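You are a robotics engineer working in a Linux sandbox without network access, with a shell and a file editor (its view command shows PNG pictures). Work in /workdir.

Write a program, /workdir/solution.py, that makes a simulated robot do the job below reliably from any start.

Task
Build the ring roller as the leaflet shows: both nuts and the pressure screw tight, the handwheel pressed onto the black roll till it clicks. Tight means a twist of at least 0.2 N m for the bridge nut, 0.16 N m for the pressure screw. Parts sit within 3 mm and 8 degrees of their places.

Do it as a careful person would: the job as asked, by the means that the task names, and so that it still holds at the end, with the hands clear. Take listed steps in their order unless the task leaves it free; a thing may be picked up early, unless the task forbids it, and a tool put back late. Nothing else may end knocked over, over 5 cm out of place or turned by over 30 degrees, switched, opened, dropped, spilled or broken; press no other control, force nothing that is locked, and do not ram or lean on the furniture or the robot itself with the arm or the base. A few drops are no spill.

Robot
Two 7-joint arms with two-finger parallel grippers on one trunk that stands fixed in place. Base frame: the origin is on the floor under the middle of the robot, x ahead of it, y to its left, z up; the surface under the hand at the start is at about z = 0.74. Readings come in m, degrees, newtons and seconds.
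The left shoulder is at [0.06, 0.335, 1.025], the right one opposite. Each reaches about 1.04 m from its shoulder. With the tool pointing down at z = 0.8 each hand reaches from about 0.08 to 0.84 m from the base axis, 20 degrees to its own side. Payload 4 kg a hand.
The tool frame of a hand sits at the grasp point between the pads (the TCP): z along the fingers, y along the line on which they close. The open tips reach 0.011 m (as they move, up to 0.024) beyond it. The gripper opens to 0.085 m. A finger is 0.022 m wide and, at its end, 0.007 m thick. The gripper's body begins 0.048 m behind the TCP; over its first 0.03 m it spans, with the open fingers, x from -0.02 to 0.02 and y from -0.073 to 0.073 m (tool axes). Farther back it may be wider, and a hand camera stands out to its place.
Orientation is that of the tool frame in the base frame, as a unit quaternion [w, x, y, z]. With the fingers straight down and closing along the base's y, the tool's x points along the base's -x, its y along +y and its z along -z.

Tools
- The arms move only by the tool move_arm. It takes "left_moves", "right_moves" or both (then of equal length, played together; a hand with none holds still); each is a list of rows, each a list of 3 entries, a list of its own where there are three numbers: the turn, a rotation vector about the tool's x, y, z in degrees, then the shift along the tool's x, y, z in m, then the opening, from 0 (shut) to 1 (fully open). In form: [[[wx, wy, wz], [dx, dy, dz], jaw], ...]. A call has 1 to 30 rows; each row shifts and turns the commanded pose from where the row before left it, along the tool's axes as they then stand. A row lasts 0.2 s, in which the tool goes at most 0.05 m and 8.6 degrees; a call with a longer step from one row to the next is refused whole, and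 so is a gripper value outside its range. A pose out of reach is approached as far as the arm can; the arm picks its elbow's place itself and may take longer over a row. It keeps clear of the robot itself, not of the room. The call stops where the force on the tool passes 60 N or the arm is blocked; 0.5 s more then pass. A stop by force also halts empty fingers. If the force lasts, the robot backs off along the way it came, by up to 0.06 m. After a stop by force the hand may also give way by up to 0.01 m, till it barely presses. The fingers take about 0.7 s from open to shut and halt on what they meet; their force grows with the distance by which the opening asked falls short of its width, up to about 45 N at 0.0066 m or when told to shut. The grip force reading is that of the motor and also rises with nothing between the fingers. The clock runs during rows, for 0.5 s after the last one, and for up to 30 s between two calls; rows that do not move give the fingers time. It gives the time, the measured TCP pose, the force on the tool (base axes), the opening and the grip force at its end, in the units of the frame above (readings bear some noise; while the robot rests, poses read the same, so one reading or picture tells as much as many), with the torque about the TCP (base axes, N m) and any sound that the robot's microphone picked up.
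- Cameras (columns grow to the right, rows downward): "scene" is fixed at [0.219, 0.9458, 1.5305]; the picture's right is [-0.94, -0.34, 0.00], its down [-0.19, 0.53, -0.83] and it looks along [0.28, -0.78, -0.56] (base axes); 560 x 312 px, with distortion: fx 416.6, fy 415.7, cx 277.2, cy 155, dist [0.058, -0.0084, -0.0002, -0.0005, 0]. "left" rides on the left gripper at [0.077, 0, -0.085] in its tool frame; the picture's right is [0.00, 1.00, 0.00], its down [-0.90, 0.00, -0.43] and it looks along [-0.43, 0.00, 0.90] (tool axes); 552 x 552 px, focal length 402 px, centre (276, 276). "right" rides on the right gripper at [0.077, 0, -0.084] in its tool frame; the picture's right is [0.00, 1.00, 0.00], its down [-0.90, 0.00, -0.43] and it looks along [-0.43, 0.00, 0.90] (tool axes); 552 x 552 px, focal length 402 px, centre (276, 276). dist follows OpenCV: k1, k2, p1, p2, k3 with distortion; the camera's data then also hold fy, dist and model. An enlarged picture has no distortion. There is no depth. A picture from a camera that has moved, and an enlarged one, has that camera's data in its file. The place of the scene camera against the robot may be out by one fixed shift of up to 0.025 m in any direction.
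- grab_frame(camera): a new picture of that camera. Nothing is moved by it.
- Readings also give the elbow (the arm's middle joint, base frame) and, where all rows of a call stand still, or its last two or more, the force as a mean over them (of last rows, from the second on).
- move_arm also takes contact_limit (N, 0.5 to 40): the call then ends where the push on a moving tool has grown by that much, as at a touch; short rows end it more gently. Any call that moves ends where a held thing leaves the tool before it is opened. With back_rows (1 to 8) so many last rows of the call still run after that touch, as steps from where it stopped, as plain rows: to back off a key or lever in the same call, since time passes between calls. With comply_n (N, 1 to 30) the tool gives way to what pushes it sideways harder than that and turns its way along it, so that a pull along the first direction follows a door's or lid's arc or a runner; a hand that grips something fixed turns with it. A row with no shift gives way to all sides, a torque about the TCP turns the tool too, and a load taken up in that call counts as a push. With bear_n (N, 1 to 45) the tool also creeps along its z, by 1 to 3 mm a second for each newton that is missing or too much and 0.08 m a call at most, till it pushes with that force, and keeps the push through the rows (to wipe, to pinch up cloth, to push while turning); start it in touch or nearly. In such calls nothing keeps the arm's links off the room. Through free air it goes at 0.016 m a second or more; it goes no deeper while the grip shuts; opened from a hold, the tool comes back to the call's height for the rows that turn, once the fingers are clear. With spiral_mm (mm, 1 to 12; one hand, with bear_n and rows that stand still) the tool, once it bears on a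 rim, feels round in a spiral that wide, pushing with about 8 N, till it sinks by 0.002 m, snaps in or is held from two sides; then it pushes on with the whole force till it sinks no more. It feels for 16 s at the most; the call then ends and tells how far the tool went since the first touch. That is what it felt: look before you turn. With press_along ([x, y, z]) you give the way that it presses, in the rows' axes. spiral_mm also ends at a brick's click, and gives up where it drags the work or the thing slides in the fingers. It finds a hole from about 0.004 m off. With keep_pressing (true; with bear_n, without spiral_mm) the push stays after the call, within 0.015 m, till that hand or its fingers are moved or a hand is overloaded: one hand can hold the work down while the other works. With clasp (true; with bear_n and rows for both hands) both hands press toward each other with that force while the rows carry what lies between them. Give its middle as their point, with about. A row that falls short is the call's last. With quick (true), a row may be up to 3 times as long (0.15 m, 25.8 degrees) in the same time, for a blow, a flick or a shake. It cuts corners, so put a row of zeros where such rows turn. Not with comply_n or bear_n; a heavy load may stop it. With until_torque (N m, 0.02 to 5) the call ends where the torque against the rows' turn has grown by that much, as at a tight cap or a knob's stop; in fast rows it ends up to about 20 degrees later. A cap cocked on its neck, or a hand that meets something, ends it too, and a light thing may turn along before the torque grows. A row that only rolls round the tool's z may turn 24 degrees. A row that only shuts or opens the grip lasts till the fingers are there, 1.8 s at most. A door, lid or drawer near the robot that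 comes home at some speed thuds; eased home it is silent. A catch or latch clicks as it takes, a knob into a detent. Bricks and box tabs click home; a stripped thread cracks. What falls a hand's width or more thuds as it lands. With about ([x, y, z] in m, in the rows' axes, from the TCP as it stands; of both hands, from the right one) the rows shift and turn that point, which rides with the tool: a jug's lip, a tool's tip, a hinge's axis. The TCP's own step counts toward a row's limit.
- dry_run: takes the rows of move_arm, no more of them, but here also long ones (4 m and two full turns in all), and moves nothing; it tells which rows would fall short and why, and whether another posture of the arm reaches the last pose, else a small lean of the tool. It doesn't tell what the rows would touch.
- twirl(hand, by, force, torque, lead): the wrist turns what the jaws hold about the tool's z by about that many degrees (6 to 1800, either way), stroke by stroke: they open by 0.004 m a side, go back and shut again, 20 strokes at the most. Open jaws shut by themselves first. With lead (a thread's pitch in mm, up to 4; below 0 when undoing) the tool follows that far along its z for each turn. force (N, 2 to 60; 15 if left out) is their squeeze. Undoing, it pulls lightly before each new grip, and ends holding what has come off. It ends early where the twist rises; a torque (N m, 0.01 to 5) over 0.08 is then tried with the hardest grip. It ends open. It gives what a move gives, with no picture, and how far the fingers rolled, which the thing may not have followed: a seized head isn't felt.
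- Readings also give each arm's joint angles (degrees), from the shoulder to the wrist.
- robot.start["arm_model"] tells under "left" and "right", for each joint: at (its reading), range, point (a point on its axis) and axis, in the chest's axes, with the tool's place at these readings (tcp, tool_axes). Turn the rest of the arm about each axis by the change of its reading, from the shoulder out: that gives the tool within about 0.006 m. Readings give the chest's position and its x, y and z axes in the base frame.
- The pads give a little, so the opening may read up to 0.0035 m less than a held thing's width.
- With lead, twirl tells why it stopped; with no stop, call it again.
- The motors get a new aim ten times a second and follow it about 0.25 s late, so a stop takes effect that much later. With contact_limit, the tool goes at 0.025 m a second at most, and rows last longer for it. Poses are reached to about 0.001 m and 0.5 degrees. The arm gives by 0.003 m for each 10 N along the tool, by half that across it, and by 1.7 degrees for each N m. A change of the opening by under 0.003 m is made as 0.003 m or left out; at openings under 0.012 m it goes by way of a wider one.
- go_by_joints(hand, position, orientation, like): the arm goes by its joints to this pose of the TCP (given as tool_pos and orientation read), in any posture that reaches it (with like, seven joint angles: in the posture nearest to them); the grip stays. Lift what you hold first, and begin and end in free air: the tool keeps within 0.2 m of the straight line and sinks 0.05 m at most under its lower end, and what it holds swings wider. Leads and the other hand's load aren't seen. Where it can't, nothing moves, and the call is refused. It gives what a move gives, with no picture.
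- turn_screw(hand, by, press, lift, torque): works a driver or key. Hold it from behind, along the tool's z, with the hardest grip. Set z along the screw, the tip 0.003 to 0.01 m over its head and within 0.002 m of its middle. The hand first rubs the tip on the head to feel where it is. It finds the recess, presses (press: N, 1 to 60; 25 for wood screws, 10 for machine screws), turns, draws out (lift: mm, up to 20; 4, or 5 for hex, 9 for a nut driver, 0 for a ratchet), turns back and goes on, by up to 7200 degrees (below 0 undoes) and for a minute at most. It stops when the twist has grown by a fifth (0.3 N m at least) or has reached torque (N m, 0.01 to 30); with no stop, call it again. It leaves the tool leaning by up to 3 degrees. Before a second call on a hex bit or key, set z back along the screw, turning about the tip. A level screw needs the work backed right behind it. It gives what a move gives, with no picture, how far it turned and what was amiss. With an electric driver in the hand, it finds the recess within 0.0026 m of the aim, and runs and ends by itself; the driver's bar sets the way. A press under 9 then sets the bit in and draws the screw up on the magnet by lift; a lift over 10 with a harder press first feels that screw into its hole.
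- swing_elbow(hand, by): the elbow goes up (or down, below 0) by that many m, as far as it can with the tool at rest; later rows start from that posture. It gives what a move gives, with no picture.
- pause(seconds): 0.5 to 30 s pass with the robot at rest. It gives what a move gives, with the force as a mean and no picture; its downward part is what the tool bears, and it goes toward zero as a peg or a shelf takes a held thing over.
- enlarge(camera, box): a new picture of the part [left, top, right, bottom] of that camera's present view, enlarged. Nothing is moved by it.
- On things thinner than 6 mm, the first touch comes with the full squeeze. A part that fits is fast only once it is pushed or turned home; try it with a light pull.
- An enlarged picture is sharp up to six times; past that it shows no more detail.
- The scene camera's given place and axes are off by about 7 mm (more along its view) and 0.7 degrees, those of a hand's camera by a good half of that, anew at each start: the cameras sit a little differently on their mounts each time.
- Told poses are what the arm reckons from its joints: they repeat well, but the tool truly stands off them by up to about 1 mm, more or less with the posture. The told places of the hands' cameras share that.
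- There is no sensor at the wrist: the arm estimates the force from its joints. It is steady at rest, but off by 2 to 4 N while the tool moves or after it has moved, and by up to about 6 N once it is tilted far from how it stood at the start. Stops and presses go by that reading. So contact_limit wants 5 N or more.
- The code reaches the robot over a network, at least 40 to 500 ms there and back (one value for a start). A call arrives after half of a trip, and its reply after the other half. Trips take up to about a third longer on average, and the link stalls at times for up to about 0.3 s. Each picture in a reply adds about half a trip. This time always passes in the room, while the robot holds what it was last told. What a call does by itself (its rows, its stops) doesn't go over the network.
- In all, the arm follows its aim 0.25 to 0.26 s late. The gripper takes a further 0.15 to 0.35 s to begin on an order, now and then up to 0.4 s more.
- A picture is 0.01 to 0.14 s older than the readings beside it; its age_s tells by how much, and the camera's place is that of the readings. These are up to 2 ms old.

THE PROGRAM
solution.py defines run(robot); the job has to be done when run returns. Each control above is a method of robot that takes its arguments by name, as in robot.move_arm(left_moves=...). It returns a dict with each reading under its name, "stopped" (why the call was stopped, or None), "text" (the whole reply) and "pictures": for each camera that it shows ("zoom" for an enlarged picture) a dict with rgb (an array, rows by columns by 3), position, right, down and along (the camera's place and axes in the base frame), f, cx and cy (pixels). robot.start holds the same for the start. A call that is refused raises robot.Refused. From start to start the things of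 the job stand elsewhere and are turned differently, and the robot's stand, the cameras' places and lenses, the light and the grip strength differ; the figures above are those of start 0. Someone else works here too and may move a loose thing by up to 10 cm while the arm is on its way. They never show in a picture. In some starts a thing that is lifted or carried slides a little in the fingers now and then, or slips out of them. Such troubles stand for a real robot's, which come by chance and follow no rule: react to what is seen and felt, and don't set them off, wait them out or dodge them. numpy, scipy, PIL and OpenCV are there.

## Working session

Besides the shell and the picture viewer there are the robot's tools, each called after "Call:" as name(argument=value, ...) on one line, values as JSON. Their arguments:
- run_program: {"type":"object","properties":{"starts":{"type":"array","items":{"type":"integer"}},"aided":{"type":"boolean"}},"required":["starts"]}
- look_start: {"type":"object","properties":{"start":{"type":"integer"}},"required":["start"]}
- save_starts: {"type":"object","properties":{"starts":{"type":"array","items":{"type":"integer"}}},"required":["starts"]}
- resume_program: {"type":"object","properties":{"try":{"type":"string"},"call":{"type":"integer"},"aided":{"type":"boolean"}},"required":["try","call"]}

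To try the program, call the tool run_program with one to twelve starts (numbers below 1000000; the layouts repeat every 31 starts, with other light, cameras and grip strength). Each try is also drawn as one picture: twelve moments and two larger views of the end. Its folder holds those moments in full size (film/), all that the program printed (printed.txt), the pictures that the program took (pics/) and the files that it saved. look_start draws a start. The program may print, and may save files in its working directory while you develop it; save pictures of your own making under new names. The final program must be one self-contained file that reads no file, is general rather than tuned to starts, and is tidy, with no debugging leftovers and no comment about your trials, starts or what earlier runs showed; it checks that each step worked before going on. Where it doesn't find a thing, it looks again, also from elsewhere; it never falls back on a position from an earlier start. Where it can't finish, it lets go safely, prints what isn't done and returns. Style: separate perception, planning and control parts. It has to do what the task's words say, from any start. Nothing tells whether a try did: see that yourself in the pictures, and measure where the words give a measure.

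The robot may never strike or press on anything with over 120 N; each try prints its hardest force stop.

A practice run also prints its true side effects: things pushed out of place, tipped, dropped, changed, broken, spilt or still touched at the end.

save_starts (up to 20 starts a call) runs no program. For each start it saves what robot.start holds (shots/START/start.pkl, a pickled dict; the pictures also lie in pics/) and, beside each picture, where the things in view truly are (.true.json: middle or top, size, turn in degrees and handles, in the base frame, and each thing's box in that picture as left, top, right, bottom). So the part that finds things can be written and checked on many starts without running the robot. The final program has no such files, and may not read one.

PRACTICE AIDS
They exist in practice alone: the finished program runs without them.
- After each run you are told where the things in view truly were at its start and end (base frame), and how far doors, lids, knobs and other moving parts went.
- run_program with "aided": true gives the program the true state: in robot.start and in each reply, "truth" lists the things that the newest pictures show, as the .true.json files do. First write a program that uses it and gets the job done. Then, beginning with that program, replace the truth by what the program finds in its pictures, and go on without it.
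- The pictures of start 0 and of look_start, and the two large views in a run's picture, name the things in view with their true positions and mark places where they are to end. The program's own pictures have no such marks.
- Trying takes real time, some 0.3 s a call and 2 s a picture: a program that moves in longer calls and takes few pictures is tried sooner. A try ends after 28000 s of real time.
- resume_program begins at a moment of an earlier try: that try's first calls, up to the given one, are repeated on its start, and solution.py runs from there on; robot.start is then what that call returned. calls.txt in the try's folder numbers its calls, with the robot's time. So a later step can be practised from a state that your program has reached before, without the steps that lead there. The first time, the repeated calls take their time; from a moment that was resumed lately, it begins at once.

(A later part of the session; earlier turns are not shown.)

```bash
cd /workdir && cat dev/src/50_job.py
```

```text
class Fitter:
    """Picks parts up and puts them in their places."""

    def __init__(self, scout):
        self.scout, self.mover, self.bench = scout, scout.mover, scout.bench
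        self.hands, self.unfound = scout.get_ready(), 0
        if not self.hands:
            raise Setback("neither camera gets a good look at the frame")

    def take(self, hand, part, leg):
        """Looks at the part from close by, and grips it if it still lies as planned."""
        planned, terrain = part.pose, Terrain(self.bench, [part])
        opening, above = terrain.opening_for(leg.tool, leg.width), leg.tool @ shift(z=-LOOK_BACK)
        self.mover.travel(hand, above, max(opening, 0.05))
        merit, pose = locate(hand.view(surroundings(part, 0.012)), self.bench, part)
        if merit < LIKELY:
            hand.arm.dislikes.append(leg.tool)
            if not part.caught:
                self.scout.lose(part, planned[:3, 3])
            raise Setback(f"the {part.kind.name} is not seen where it was")
        part.pose = pose
        tool = pose @ inverse(planned) @ leg.tool
        if distance(tool, leg.tool) > 6 * MM or angle_apart(tool, leg.tool) > 7:
            raise Setback(f"the {part.kind.name} lies differently")
        tool = moved(tool, Z * next((rise for rise in np.arange(0, 2.1, 0.5) * MM
                                     if terrain.fits_hand(moved(tool, rise * Z), leg.width)[0]), 0))
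        hand.opening = opening
        hand.follow([tool @ shift(z=-back) for back in np.linspace(LOOK_BACK - 0.01, 0, 7)],
                    contact_limit=9)
        if distance(hand.pose, tool) < 3 * MM:
            hand.set_opening(0.0)
            if -4 * MM < hand.width - leg.width < 3 * MM:
                grip, aimed = inverse(hand.pose) @ part.pose, inverse(tool) @ part.pose
                hand.load, hand.grip_width = part, hand.width
                hand.grip = moved(aimed, (grip - aimed)[:3, 3] * (1, 0, 1))
                return
            hand.set_opening(opening)
        hand.go(above)
        hand.arm.dislikes.append(tool)
        self.scout.look_at(pose[:3, 3])
        raise Setback(f"the fingers did not shut on the {part.kind.name} as planned")

    def sight(self, hand, around=np.zeros((0, 3))):
        """Measures how the load sits in the fingers, in a view that also shows the points
        around. Gives the view, or None if the load can't be made out."""
        part = hand.load
        part.pose = hand.pose @ hand.grip
        view = hand.view(np.vstack([around, surroundings(part, 0.008)]))
        score, pose = locate_in_hand(view, part, hand.pose)
        if score < LIKELY:
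            return None
        part.pose, hand.grip = pose, inverse(hand.pose) @ pose
        return view

    def put_down(self, hand, target):
        """Sets the load down on the board or in a cradle."""
        self.mover.travel(hand, moved(target, 0.035 * Z) @ inverse(hand.grip))
        self.sight(hand)
        tool = target @ inverse(hand.grip)
        hand.go(moved(tool, 0.025 * Z))
        hand.go(moved(tool, -1.5 * MM * Z), step=0.004, contact_limit=5)
        self.let_go(hand, 0.03)

    def let_go(self, hand, rise):
        part, hand.load = hand.load, None
        part.pose = hand.pose @ hand.grip
        hand.opening = Terrain(self.bench, [part]).opening_for(hand.pose, hand.grip_width + MM)
        hand.follow([hand.aim] + straight(hand.aim, moved(hand.aim, rise * Z), 0.02))

    def line_up(self, hand, seat, place):
        """Brings the load just before its seat, going by pictures that show both.
        Gives the load's pose for when it is home."""
        part, host = hand.load, self.bench.host(seat)
        way = host[:3, :3] @ seat.way
        mouth = (host @ place)[:3, 3] - way * seat.depth
        for _ in range(3):
            grip, view = hand.grip, self.sight(hand, mouth + box((-0.035, 0.035), (-0.035, 0.035), [0]))
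            if view is None:
                raise Setback(f"the {part.kind.name} can't be made out in the fingers")
            score, seen = locate_host(view, self.bench, seat.host, host)
            if score < LIKELY:
                hand.arm.dislikes.append(hand.aim)
                if seat.host is STAND:
                    self.scout.lose(self.bench.loose(STAND)[0], host[:3, 3])
                raise Setback(f"the {seat.host.name} can't be made out")
            slid = distance(grip, hand.grip) > 3 * MM or angle_apart(grip, hand.grip) > 4
            if slid and not suits(part, hand.grip, hand.grip_width, host @ place, self.bench, hand.arm, seat):
                raise Setback(f"the {part.kind.name} has slid too far in the fingers")
            hand.go(moved(seen @ place, -way * (seat.depth + (10 if slid else 5) * MM)) @ inverse(hand.grip))
            if not slid:
                break
        return seen @ place

    def insert(self, hand, seat, target):
        """Brings the load into its seat, or onto its thread or shaft. Gives its pose when home."""
        host = self.bench.host(seat)
        place, way = inverse(host) @ target, host[:3, :3] @ seat.way
        enough = seat.depth - 2.5 * MM if seat.fastens else 2.5 * MM
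        self.mover.travel(hand, moved(target, -way * (seat.depth + 0.014)) @ inverse(hand.grip))
        for attempt in range(4):
            target = self.line_up(hand, seat, place)
            tool = target @ inverse(hand.grip)
            hand.go(moved(tool, way * MM), step=0.004, contact_limit=7)
            if attempt and (tool - hand.pose)[:3, 3] @ way > enough:
                hand.follow([hand.aim] * 2, bear_n=10, spiral_mm=3,
                            press_along=(way @ hand.aim[:3, :3]).tolist())
            short = (tool - hand.pose)[:3, 3] @ way
            if short < enough:
                return moved(target, np.cross(way, np.cross((hand.aim - tool)[:3, 3], way)))
            hand.go(moved(hand.aim, -way * (seat.depth + 0.01 - short)), step=0.015)
        hand.arm.dislikes.append(tool)
        raise Setback(f"the {hand.load.kind.name} does not go in")

    def wind(self, hand, seat, centre, step, rows, opening, **options):
        """Sets the fingers, then turns the hand about a thread by up to so many rows of a step
        each. Gives the angle that it turned, and whether it was stopped."""
        start, other = hand.aim, self.mover.other(hand)
        tools = stroke(hand.arm, hand.joints,
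                       [wound(start, centre, step * (k + 1), seat.pitch * (step > 0)) for k in range(rows)],
                       hand.grip_width, Terrain(self.bench, [hand.load]), other.arm.skeleton(other.joints))
        hand.opening = opening
        reply = hand.follow([start] + tools, **options)
        angle = np.degrees(np.arctan2(*(hand.aim @ inverse(start))[0, 1::-1]))
        return (np.sign(step) * angle + 10) % 360 - 10, bool(reply["stopped"])

    def screw_home(self, hand, seat, target):
        """Runs the load down its thread stroke by stroke, and tightens it."""
        centre, width = target[:3, 3], hand.grip_width
        hand.go(moved(hand.aim, -2 * MM * Z))
        to_go = 360 * (seat.depth / seat.pitch + 1)
        for _ in range(90):
            angle, stopped = self.wind(hand, seat, centre, 8.3, 29, width - 1.5 * MM, until_torque=0.2)
            to_go -= angle
            if stopped:
                self.wind(hand, seat, centre, -8.3, 6, width + 9 * MM)
                if self.wind(hand, seat, centre, 1.6, 29, 0.0, until_torque=2 * seat.twist)[1]:
                    return
            if to_go < 0:
                break
            self.wind(hand, seat, centre, -8.3, 29, width + 9 * MM)
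        raise Setback(f"the {hand.load.kind.name} does not tighten")

    def press_home(self, hand, seat, target):
        """Presses the load onto its shaft till it clicks."""

    def carry(self, part, leg):
        hand, seat = self.hands[leg.arm], leg.goal.seat
        target = leg.end @ inverse(leg.tool) @ part.pose
        self.take(hand, part, leg)
        if part.caught:
            target = moved(part.pose, np.dot((target - part.pose)[:3, 3], self.way(seat)) * self.way(seat))
        else:
            hand.go(moved(hand.aim, 0.025 * Z), step=0.015)
            if seat is None:
                self.put_down(hand, target)
                return
            target = self.insert(hand, seat, target)
        if seat.fastens:
            part.caught = True
            (self.screw_home if seat.pitch else self.press_home)(hand, seat, target)
        self.let_go(hand, seat.depth + 0.02)
        self.confirm(hand, part, seat, target)

    def way(self, seat):
        return self.bench.origin[:3, :3] @ seat.way

    def confirm(self, hand, part, seat, target):
        """Checks that a part sits in its seat, from further sides if a view leaves a doubt."""
        host, looks = self.bench.host(seat), [(0.0, 0.0)]
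        home = nearest_alike(part.kind, host @ seat.place, target)
        part.pose = home
        for towards in (None, (0.3, 1, -1.3), (1, 0.3, -1.3), (-1, 0.3, -1.3)):
            if towards:
                hand = self.scout.aim(apply(home, part.kind.shape.middle), (0.2, 0.27), towards)
            if hand:
                view = hand.view(surroundings(part, 0.025))
                _, seen = locate_host(view, self.bench, seat.host, host)
                looks.append(locate_seated(view, self.bench, part, seat, seen @ inverse(host) @ home))
                if looks[-1][0] > 0.5 and looks[-1][1] < 2 * MM:
                    break
        merit, short = max(looks, key=lambda look: look[0] + 0.15 * (look[0] > 0.5 and look[1] < 2 * MM))
        if merit > LIKELY and short < 2 * MM:
            part.seat, part.caught = None if seat is IN_STAND else seat, False
            return
        if merit > LIKELY:
            part.pose, part.caught = moved(home, -short * self.way(seat)), part.caught and short < seat.depth
        else:
            self.scout.lose(part, home[:3, 3])
        raise Setback(f"the {part.kind.name} does not sit right")

    def free_hands(self):
        """Lets go of whatever is still held, where that does no harm."""
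        for hand in self.hands:
            if hand.load and hand.load.caught:
                self.let_go(hand, 0.04)
            elif hand.load:
                hand.load.pose = hand.pose @ hand.grip
                self.put_down(hand, place_to_let_go(hand.load, hand.pose, hand.grip_width, self.bench, hand.arm))

    def choose(self, seat):
        """The part that is easiest to get into the seat, and its first carry."""
        bench, arms = self.bench, [hand.arm for hand in self.hands]
        if len(bench.missing()) > self.unfound or not bench.loose(seat.kind):
            self.scout.search()
        self.unfound = len(bench.missing())
        parts = [part for part in bench.loose(seat.kind) if part.caught] or bench.loose(seat.kind)
        legs = [(part, first_leg(part, seat, bench, arms)) for part in parts]
        legs = [(part, leg) for part, leg in legs if leg]
        if not legs:
            for part in parts:
                if not part.caught:
                    self.scout.lose(part, part.pose[:3, 3])
            raise DeadEnd(f"no {seat.kind.name} is in sight and in reach")
        return min(legs, key=lambda option: option[1].cost)

    def fill(self, seat):
        """Gets a part into the seat, by as many carries as it takes. Gives whether it did."""
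        patience = 16
        for hand in self.hands:
            hand.arm.dislikes.clear()
        while patience > 0:
            patience -= 1
            try:
                self.free_hands()
                part, leg = self.choose(seat)
                self.carry(part, leg)
                if part.seat is seat:
                    return True
            except Setback as setback:
                print(f"{seat.name}: {setback}")
                if isinstance(setback, Slip):
                    self.scout.lose(setback.part, setback.point)
                patience -= 5 * isinstance(setback, DeadEnd)
        return False

    def finish(self):
        """Leaves the hands empty and clear of the bench."""
        for hand in self.mover.hands * 3:
            try:
                self.free_hands()
                if distance(hand.pose, self.bench.origin) < 0.35 or lowest(PALM, hand.pose) < TABLE_HEIGHT + 0.3:
                    self.mover.park(hand)
            except Setback as setback:
                print(f"clearing the hands: {setback}")


def run(robot):
    readings = dict(robot.start)
    hands = [Hand(robot, side, readings) for side in ("left", "right")]
    undone = list(LEAFLET_STEPS)
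    try:
        fitter = Fitter(Scout(Mover(hands, find_bench(robot, hands))))
    except Setback as setback:
        print(f"Nothing is done: {setback}.")
        return
    while undone and fitter.fill(undone[0]):
        undone.pop(0)
    fitter.finish()
    print(f"Not done: {', '.join(seat.name for seat in undone)}." if undone else "The ring roller is built.")
```

Call:
run_program(starts=[0,19,2,17], aided=true)

```text
start 0: the program ran to its end; ended at 559 s after 244 calls; force stops 0; side effects: none; picture: runs/016_start0/film.png
truly, at the start (base frame, m): bearing block middle [0.701, -0.031, 0.76], turned 165.0 degrees; bearing block middle [0.482, 0.045, 0.76], turned 115.0 degrees; bearing block middle [0.764, 0.094, 0.749], turned 109.0 degrees; bearing block middle [0.618, 0.092, 0.76], turned 11.0 degrees; bearing block middle [0.687, 0.132, 0.76], turned -90.0 degrees; bearing block middle [0.531, 0.065, 0.76], turned 121.0 degrees; idler roll middle [0.659, -0.352, 0.774], turned -90.0 degrees; idler roll middle [0.659, -0.432, 0.774], turned -90.0 degrees; drive roll middle [0.65, -0.512, 0.774], turned -90.0 degrees; pressure yoke middle [0.406, 0.027, 0.76], turned -112.0 degrees; bridge plate middle [0.434, 0.167, 0.758], turned 93.0 degrees; bridge nut middle [0.575, 0.262, 0.761], turned 17.0 degrees; bridge nut middle [0.526, 0.195, 0.761], turned -27.0 degrees; handwheel middle [0.51, -0.527, 0.779], turned -90.0 degrees; screw stand middle [0.504, -0.351, 0.763], turned -90.0 degrees; roller frame middle [0.6, -0.157, 0.813], turned -90.0 degrees
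truly, at the end (base frame, m): bearing block middle [0.571, -0.113, 0.786], turned -90.0 degrees; bearing block middle [0.631, -0.113, 0.786], turned 90.0 degrees; bearing block middle [0.57, -0.157, 0.812], turned 90.0 degrees; idler roll middle [0.6, -0.113, 0.791], turned -90.0 degrees; pressure yoke middle [0.6, -0.156, 0.836], turned -90.0 degrees; bridge plate middle [0.611, -0.047, 0.759], turned -99.0 degrees; bridge nut middle [0.575, 0.261, 0.761], turned 17.0 degrees; bridge nut middle [0.526, 0.195, 0.761], turned -27.0 degrees; handwheel middle [0.51, -0.527, 0.779], turned -90.0 degrees; screw stand middle [0.504, -0.351, 0.763], turned -90.0 degrees; green work t-shirt middle [0.761, 0.41, 0.784], its own corners (two of the hem, then the upper outer ends) [[0.855, 0.418, 0.743], [0.751, 0.392, 0.742], [0.842, 0.538, 0.752], [0.829, 0.35, 0.741]], the middle of its top edge [0.651, 0.442, 0.745], 12% lying open

start 19: the program ran to its end; ended at 1231 s after 431 calls; force stops 0; side effects: none; picture: runs/016_start19/film.png
truly, at the start (base frame, m): bearing block middle [0.557, 0.015, 0.76], turned 176.0 degrees; bearing block middle [0.463, 0.151, 0.76], turned 149.0 degrees; bearing block middle [0.328, 0.431, 0.76], turned -20.0 degrees; bearing block middle [0.615, 0.253, 0.76], turned -67.0 degrees; bearing block middle [0.572, 0.281, 0.76], turned -95.0 degrees; bearing block middle [0.544, 0.225, 0.76], turned 59.0 degrees; idler roll middle [0.507, -0.199, 0.774], turned -95.0 degrees; idler roll middle [0.501, -0.279, 0.774], turned -95.0 degrees; drive roll middle [0.485, -0.358, 0.774], turned -95.0 degrees; pressure yoke middle [0.312, 0.087, 0.764], turned -81.0 degrees; bridge plate middle [0.329, 0.282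, 0.758], turned 118.0 degrees; bridge nut middle [0.387, 0.361, 0.761], turned 106.0 degrees; bridge nut middle [0.525, 0.353, 0.761], turned -24.0 degrees; pressure screw middle [0.54, -0.13, 0.762], turned 93.0 degrees; handwheel middle [0.346, -0.362, 0.779], turned -95.0 degrees; roller frame middle [0.464, 0.0, 0.813], turned -95.0 degrees
truly, at the end (base frame, m): bearing block middle [0.558, 0.015, 0.76], turned 176.0 degrees; bearing block middle [0.434, 0.004, 0.812], turned -95.0 degrees; bearing block middle [0.328, 0.431, 0.76], turned -20.0 degrees; bearing block middle [0.573, 0.282, 0.76], turned -95.0 degrees; bearing block middle [0.545, 0.226, 0.76], turned 59.0 degrees; idler roll middle [0.508, -0.199, 0.774], turned -95.0 degrees; idler roll middle [0.502, -0.279, 0.774], turned -95.0 degrees; drive roll middle [0.454, 0.003, 0.817], turned -95.0 degrees; pressure yoke middle [0.464, 0.001, 0.836], turned -95.0 degrees; bridge plate middle [0.464, 0.001, 0.862], turned 86.0 degrees; bridge nut middle [0.433, -0.017, 0.875], turned -109.0 degrees; bridge nut middle [0.496, 0.018, 0.873], turned 36.0 degrees; pressure screw middle [0.464, 0.001, 0.88], turned -138.0 degrees; handwheel middle [0.405, 0.007, 0.817], turned -95.0 degrees; screw stand middle [0.354, -0.186, 0.763], turned -95.0 degrees

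start 2: the program ran to its end; ended at 1091 s after 349 calls; force stops 0; side effects: none; picture: runs/016_start2/film.png
truly, at the start (base frame, m): bearing block middle [0.69, -0.101, 0.76], turned 41.0 degrees; bearing block middle [0.449, -0.103, 0.76], turned -12.0 degrees; bearing block middle [0.663, 0.177, 0.76], turned -126.0 degrees; bearing block middle [0.364, 0.269, 0.76], turned 125.0 degrees; bearing block middle [0.559, 0.169, 0.76], turned 134.0 degrees; bearing block middle [0.539, 0.216, 0.76], turned 122.0 degrees; idler roll middle [0.645, -0.249, 0.774], turned -84.0 degrees; idler roll middle [0.653, -0.328, 0.774], turned -84.0 degrees; drive roll middle [0.652, -0.409, 0.774], turned -84.0 degrees; pressure yoke middle [0.444, 0.08, 0.764], turned -16.0 degrees; bridge plate middle [0.431, 0.175, 0.758], turned -90.0 degrees; bridge nut middle [0.568, 0.34, 0.761], turned 114.0 degrees; bridge nut middle [0.47, 0.321, 0.761], turned 109.0 degrees; pressure screw middle [0.728, -0.298, 0.758], turned -77.0 degrees; handwheel middle [0.515, -0.438, 0.779], turned -84.0 degrees; screw stand middle [0.491, -0.264, 0.763], turned -84.0 degrees
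truly, at the end (base frame, m): bearing block middle [0.538, -0.063, 0.812], turned 96.0 degrees; bearing block middle [0.664, 0.177, 0.76], turned -126.0 degrees; bearing block middle [0.365, 0.269, 0.76], turned 125.0 degrees; bearing block middle [0.56, 0.17, 0.76], turned 134.0 degrees; bearing block middle [0.54, 0.216, 0.76], turned 122.0 degrees; idler roll middle [0.646, -0.249, 0.774], turned -84.0 degrees; idler roll middle [0.654, -0.328, 0.774], turned -84.0 degrees; drive roll middle [0.56, -0.061, 0.817], turned -84.0 degrees; pressure yoke middle [0.568, -0.06, 0.836], turned 96.0 degrees; bridge plate middle [0.568, -0.06, 0.862], turned -84.0 degrees; bridge nut middle [0.595, -0.037, 0.873], turned -172.0 degrees; bridge nut middle [0.54, -0.083, 0.873], turned 23.0 degrees; pressure screw middle [0.568, -0.06, 0.88], turned -22.0 degrees; handwheel middle [0.51, -0.067, 0.817], turned -84.0 degrees; screw stand middle [0.49, -0.262, 0.763], turned -85.0 degrees; green work t-shirt middle [0.667, 0.52, 0.784], its own corners (two of the hem, then the upper outer ends) [[0.759, 0.537, 0.743], [0.659, 0.501, 0.742], [0.734, 0.656, 0.752], [0.741, 0.468, 0.741]], the middle of its top edge [0.554, 0.541, 0.745], 12% lying open

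start 17: the program ran to its end; ended at 237 s after 114 calls; force stops 0; side effects: none; picture: runs/016_start17/film.png
truly, at the start (base frame, m): bearing block middle [0.666, 0.136, 0.76], turned 125.0 degrees; bearing block middle [0.466, 0.155, 0.749], turned -112.0 degrees; bearing block middle [0.501, 0.203, 0.76], turned -133.0 degrees; bearing block middle [0.67, 0.232, 0.76], turned -52.0 degrees; bearing block middle [0.802, 0.225, 0.76], turned 157.0 degrees; bearing block middle [0.699, 0.279, 0.76], turned -88.0 degrees; idler roll middle [0.746, -0.205, 0.774], turned -88.0 degrees; idler roll middle [0.749, -0.285, 0.774], turned -88.0 degrees; drive roll middle [0.742, -0.365, 0.774], turned -88.0 degrees; pressure yoke middle [0.491, 0.046, 0.76], turned 58.0 degrees; bridge plate middle [0.586, 0.248, 0.758], turned -88.0 degrees; bridge nut middle [0.84, 0.329, 0.751], turned -50.0 degrees; bridge nut middle [0.752, 0.345, 0.761], turned 19.0 degrees; pressure screw middle [0.673, -0.458, 0.756], turned 23.0 degrees; handwheel middle [0.604, -0.385, 0.779], turned -88.0 degrees; screw stand middle [0.591, -0.209, 0.763], turned -88.0 degrees
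truly, at the end (base frame, m): bearing block middle [0.666, 0.136, 0.76], turned 125.0 degrees; bearing block middle [0.466, 0.155, 0.749], turned -112.0 degrees; bearing block middle [0.501, 0.203, 0.76], turned -133.0 degrees; bearing block middle [0.65, -0.013, 0.812], turned -88.0 degrees; bearing block middle [0.71, -0.011, 0.812], turned 92.0 degrees; bearing block middle [0.699, 0.279, 0.76], turned -88.0 degrees; idler roll middle [0.746, -0.205, 0.774], turned -88.0 degrees; idler roll middle [0.749, -0.285, 0.774], turned -88.0 degrees; drive roll middle [0.742, -0.365, 0.774], turned -88.0 degrees; pressure yoke middle [0.491, 0.046, 0.76], turned 58.0 degrees; bridge plate middle [0.586, 0.248, 0.758], turned -88.0 degrees; bridge nut middle [0.84, 0.329, 0.751], turned -50.0 degrees; bridge nut middle [0.752, 0.345, 0.761], turned 19.0 degrees; pressure screw middle [0.673, -0.458, 0.756], turned 23.0 degrees; handwheel middle [0.604, -0.385, 0.779], turned -88.0 degrees; screw stand middle [0.591, -0.209, 0.763], turned -88.0 degrees
```

```bash
cd /workdir && cat dev/lg.sh && for s in 0 17; do echo "=== $s"; grep -E "LEG|PRINT|CRASH|END|fill|insert|TIGHT|TWIRL|PRESS" runs/016_start$s/log.txt | cut -c1-220; done
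```

```text
#!/bin/bash
# short log of a run: lg.sh run start [width]
grep -v "  move_arm [lr] [0-9]*  p\|   off \|carry done" /workdir/runs/$(printf %03d $1)_start$2/log.txt | cut -c1-${3:-190}
=== 0
[57 121s] LEG bearing block right cost 2.4 w 19 from [-200.78 -117.79    0.01] z[-0.  0.  1.] x[-0.91 -0.42 -0.  ] to back left block tilts 0 0
[68 154s] insert short 0.6 (18.3s)
[70 156s] fill back left block True (131.3s)
[70 156s] LEG bearing block right cost 3.3 w 19 from [-220.69  -68.59    0.03] z[-0. -0.  1.] x[-0.86 -0.51 -0.  ] to back right block tilts 0 0
[80 182s] insert short 0.7 (26.7s)
[82 184s] fill back right block True (52.2s)
[82 184s] LEG bearing block right cost 5.0 w 19 from [-124.81  101.76    0.05] z[0. 0. 1.] x[-0.26 -0.97  0.  ] to front left block tilts 0 0
[91 206s] insert short 0.4 (21.1s)
[93 209s] fill front left block True (44.3s)
[93 209s] LEG bearing block right cost 9.0 w 19 from [-288.57   87.13    0.02] z[-0. -0.  1.] x[-1.  0. -0.] to front right block tilts 20 20
[102 230s] insert short 1.1 (25.8s)
[104 233s] fill front right block True (54.6s)
[104 233s] LEG idler roll right cost 1.1 w 38 from [195.77  60.04  26.31] z[0. 1. 0.] x[-0.  0. -1.] to left idler tilts 0 20
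[113 255s] insert short 0.1 (17.4s)
[115 258s] fill left idler True (46.3s)
[115 258s] LEG idler roll right cost 1.1 w 38 from [275.92  58.89  24.91] z[-0. -1.  0.] x[ 0. -0. -1.] to right idler tilts 0 20
[124 279s] insert short 0.2 (15.2s)
[126 282s] fill right idler True (45.5s)
[126 282s] LEG bearing block left cost 38.9 w 19 from [-248.56   18.84   20.01] z[ 0.  0. -1.] x[-0.2   0.98  0.  ] to [-127.07 -123.55   15.  ] z[ 0.71 -0.71  0.  ] x[ 0. -0. -1.] tilts 40 50
[137 314s] LEG bearing block left cost 11.8 w 19 from [-127.   -124.13   14.62] z[ 0.7  -0.71  0.  ] x[-0. -0. -1.] to back middle block tilts 50 40
[141 324s] PRINT back middle block: the bearing block lies differently
[141 324s] LEG bearing block left cost 12.0 w 19 from [-111.97 -138.46   15.22] z[-0.7   0.71  0.  ] x[-0. -0.  1.] to back middle block tilts 50 40
[152 354s] insert short 0.9 (28.8s)
[154 356s] fill back middle block True (138.1s)
[154 356s] LEG bearing block left cost 44.0 w 30 from [-247.58  155.6    -0.48] z[-0.32  0.95  0.  ] x[-0.95 -0.32  0.  ] to [ -10.   -130.62    9.5 ] z[ 1. -0.  0.] x[ 0.  1. -0.] tilts 10 10
[159 371s] PRINT front middle block: the bearing block slipped out of the fingers
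[162 374s] LEG bearing block left cost 45.2 w 30 from [-241.77  168.81   -0.49] z[-0.62  0.79 -0.  ] x[-0.79 -0.62  0.  ] to [ -10.   -130.62    9.5 ] z[ 1. -0.  0.] x[ 0.  1. -0.] tilts 20 20
[172 399s] LEG bearing block right cost 30.9 w 30 from [  -9.79 -130.09    9.79] z[1.   0.01 0.  ] x[-0.01  1.    0.  ] to [-150.    -10.62    0.  ] z[ 0. -0.  1.] x[-0.71  0.71 -0.  ] tilts 40 50
[183 429s] LEG bearing block right cost 3.4 w 19 from [-149.69   -9.76    0.52] z[-0.  0.  1.] x[-0.71  0.71 -0.  ] to front middle block tilts 10 10
[194 454s] insert short -0.2 (29.1s)
[196 457s] fill front middle block True (190.1s)
[196 457s] LEG drive roll right cost 0.2 w 38 from [355.98  58.65  24.31] z[-0. -1.  0.] x[ 0. -0. -1.] to drive roll tilts 0 0
[205 482s] insert short 0.3 (22.8s)
[214 498s] fill drive roll True (80.0s)
[214 498s] LEG yoke right cost 0.3 w 24 from [-182.75 -197.26   -5.87] z[-0.  0.  1.] x[-0.9   0.44 -0.  ] to yoke tilts 0 0
[216 502s] PRINT yoke: the yoke lies differently
[216 502s] LEG yoke right cost 0.5 w 24 from [-182.35 -192.75   -3.25] z[-0.06 -0.15  0.99] x[-0.93  0.37  0.  ] to yoke tilts 9 0
[225 523s] insert short 0.9 (20.8s)
[227 525s] fill yoke True (56.2s)
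[227 525s] LEG bridge plate right cost 3.1 w 58 from [-323.75 -168.45    0.01] z[-0.  0.  1.] x[-1.   -0.06 -0.  ] to bridge plate tilts 0 0
[233 541s] PRINT bridge plate: the right arm fell short: stopped in row 13 (right hand): the held thing left the tool; the commanded pose is now the measured one
[234 544s] PRINT bridge plate: the bridge plate slipped out of the fingers
[237 546s] PRINT bridge plate: no bridge plate is in sight and in reach
[240 550s] PRINT bridge plate: no bridge plate is in sight and in reach
[243 553s] PRINT bridge plate: no bridge plate is in sight and in reach
[243 553s] fill bridge plate False (49.8s)
[244 559s] PRINT Not done: bridge plate, back nut, front nut, pressure screw, handwheel.
[244 559s] END real 986
=== 17
[84 176s] LEG bearing block left cost 6.3 w 19 from [-231.24  129.89    0.02] z[-0.  0.  1.] x[-0.42 -0.91  0.  ] to back middle block tilts 20 20
[94 200s] insert short 0.2 (23.3s)
[96 202s] fill back middle block True (101.1s)
[96 202s] LEG bearing block left cost 5.4 w 19 from [-242.34   -1.25    0.01] z[-0. -0.  1.] x[-0.81 -0.59 -0.  ] to front middle block tilts 20 20
[105 220s] insert short -0.1 (21.2s)
[107 222s] fill front middle block True (42.0s)
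[107 222s] PRINT drive roll: no drive roll is in sight and in reach
[110 225s] PRINT drive roll: no drive roll is in sight and in reach
[113 228s] PRINT drive roll: no drive roll is in sight and in reach
[113 228s] fill drive roll False (13.0s)
[114 237s] PRINT Not done: drive roll, yoke, bridge plate, back nut, front nut, pressure screw, handwheel.
[114 237s] END real 346
```

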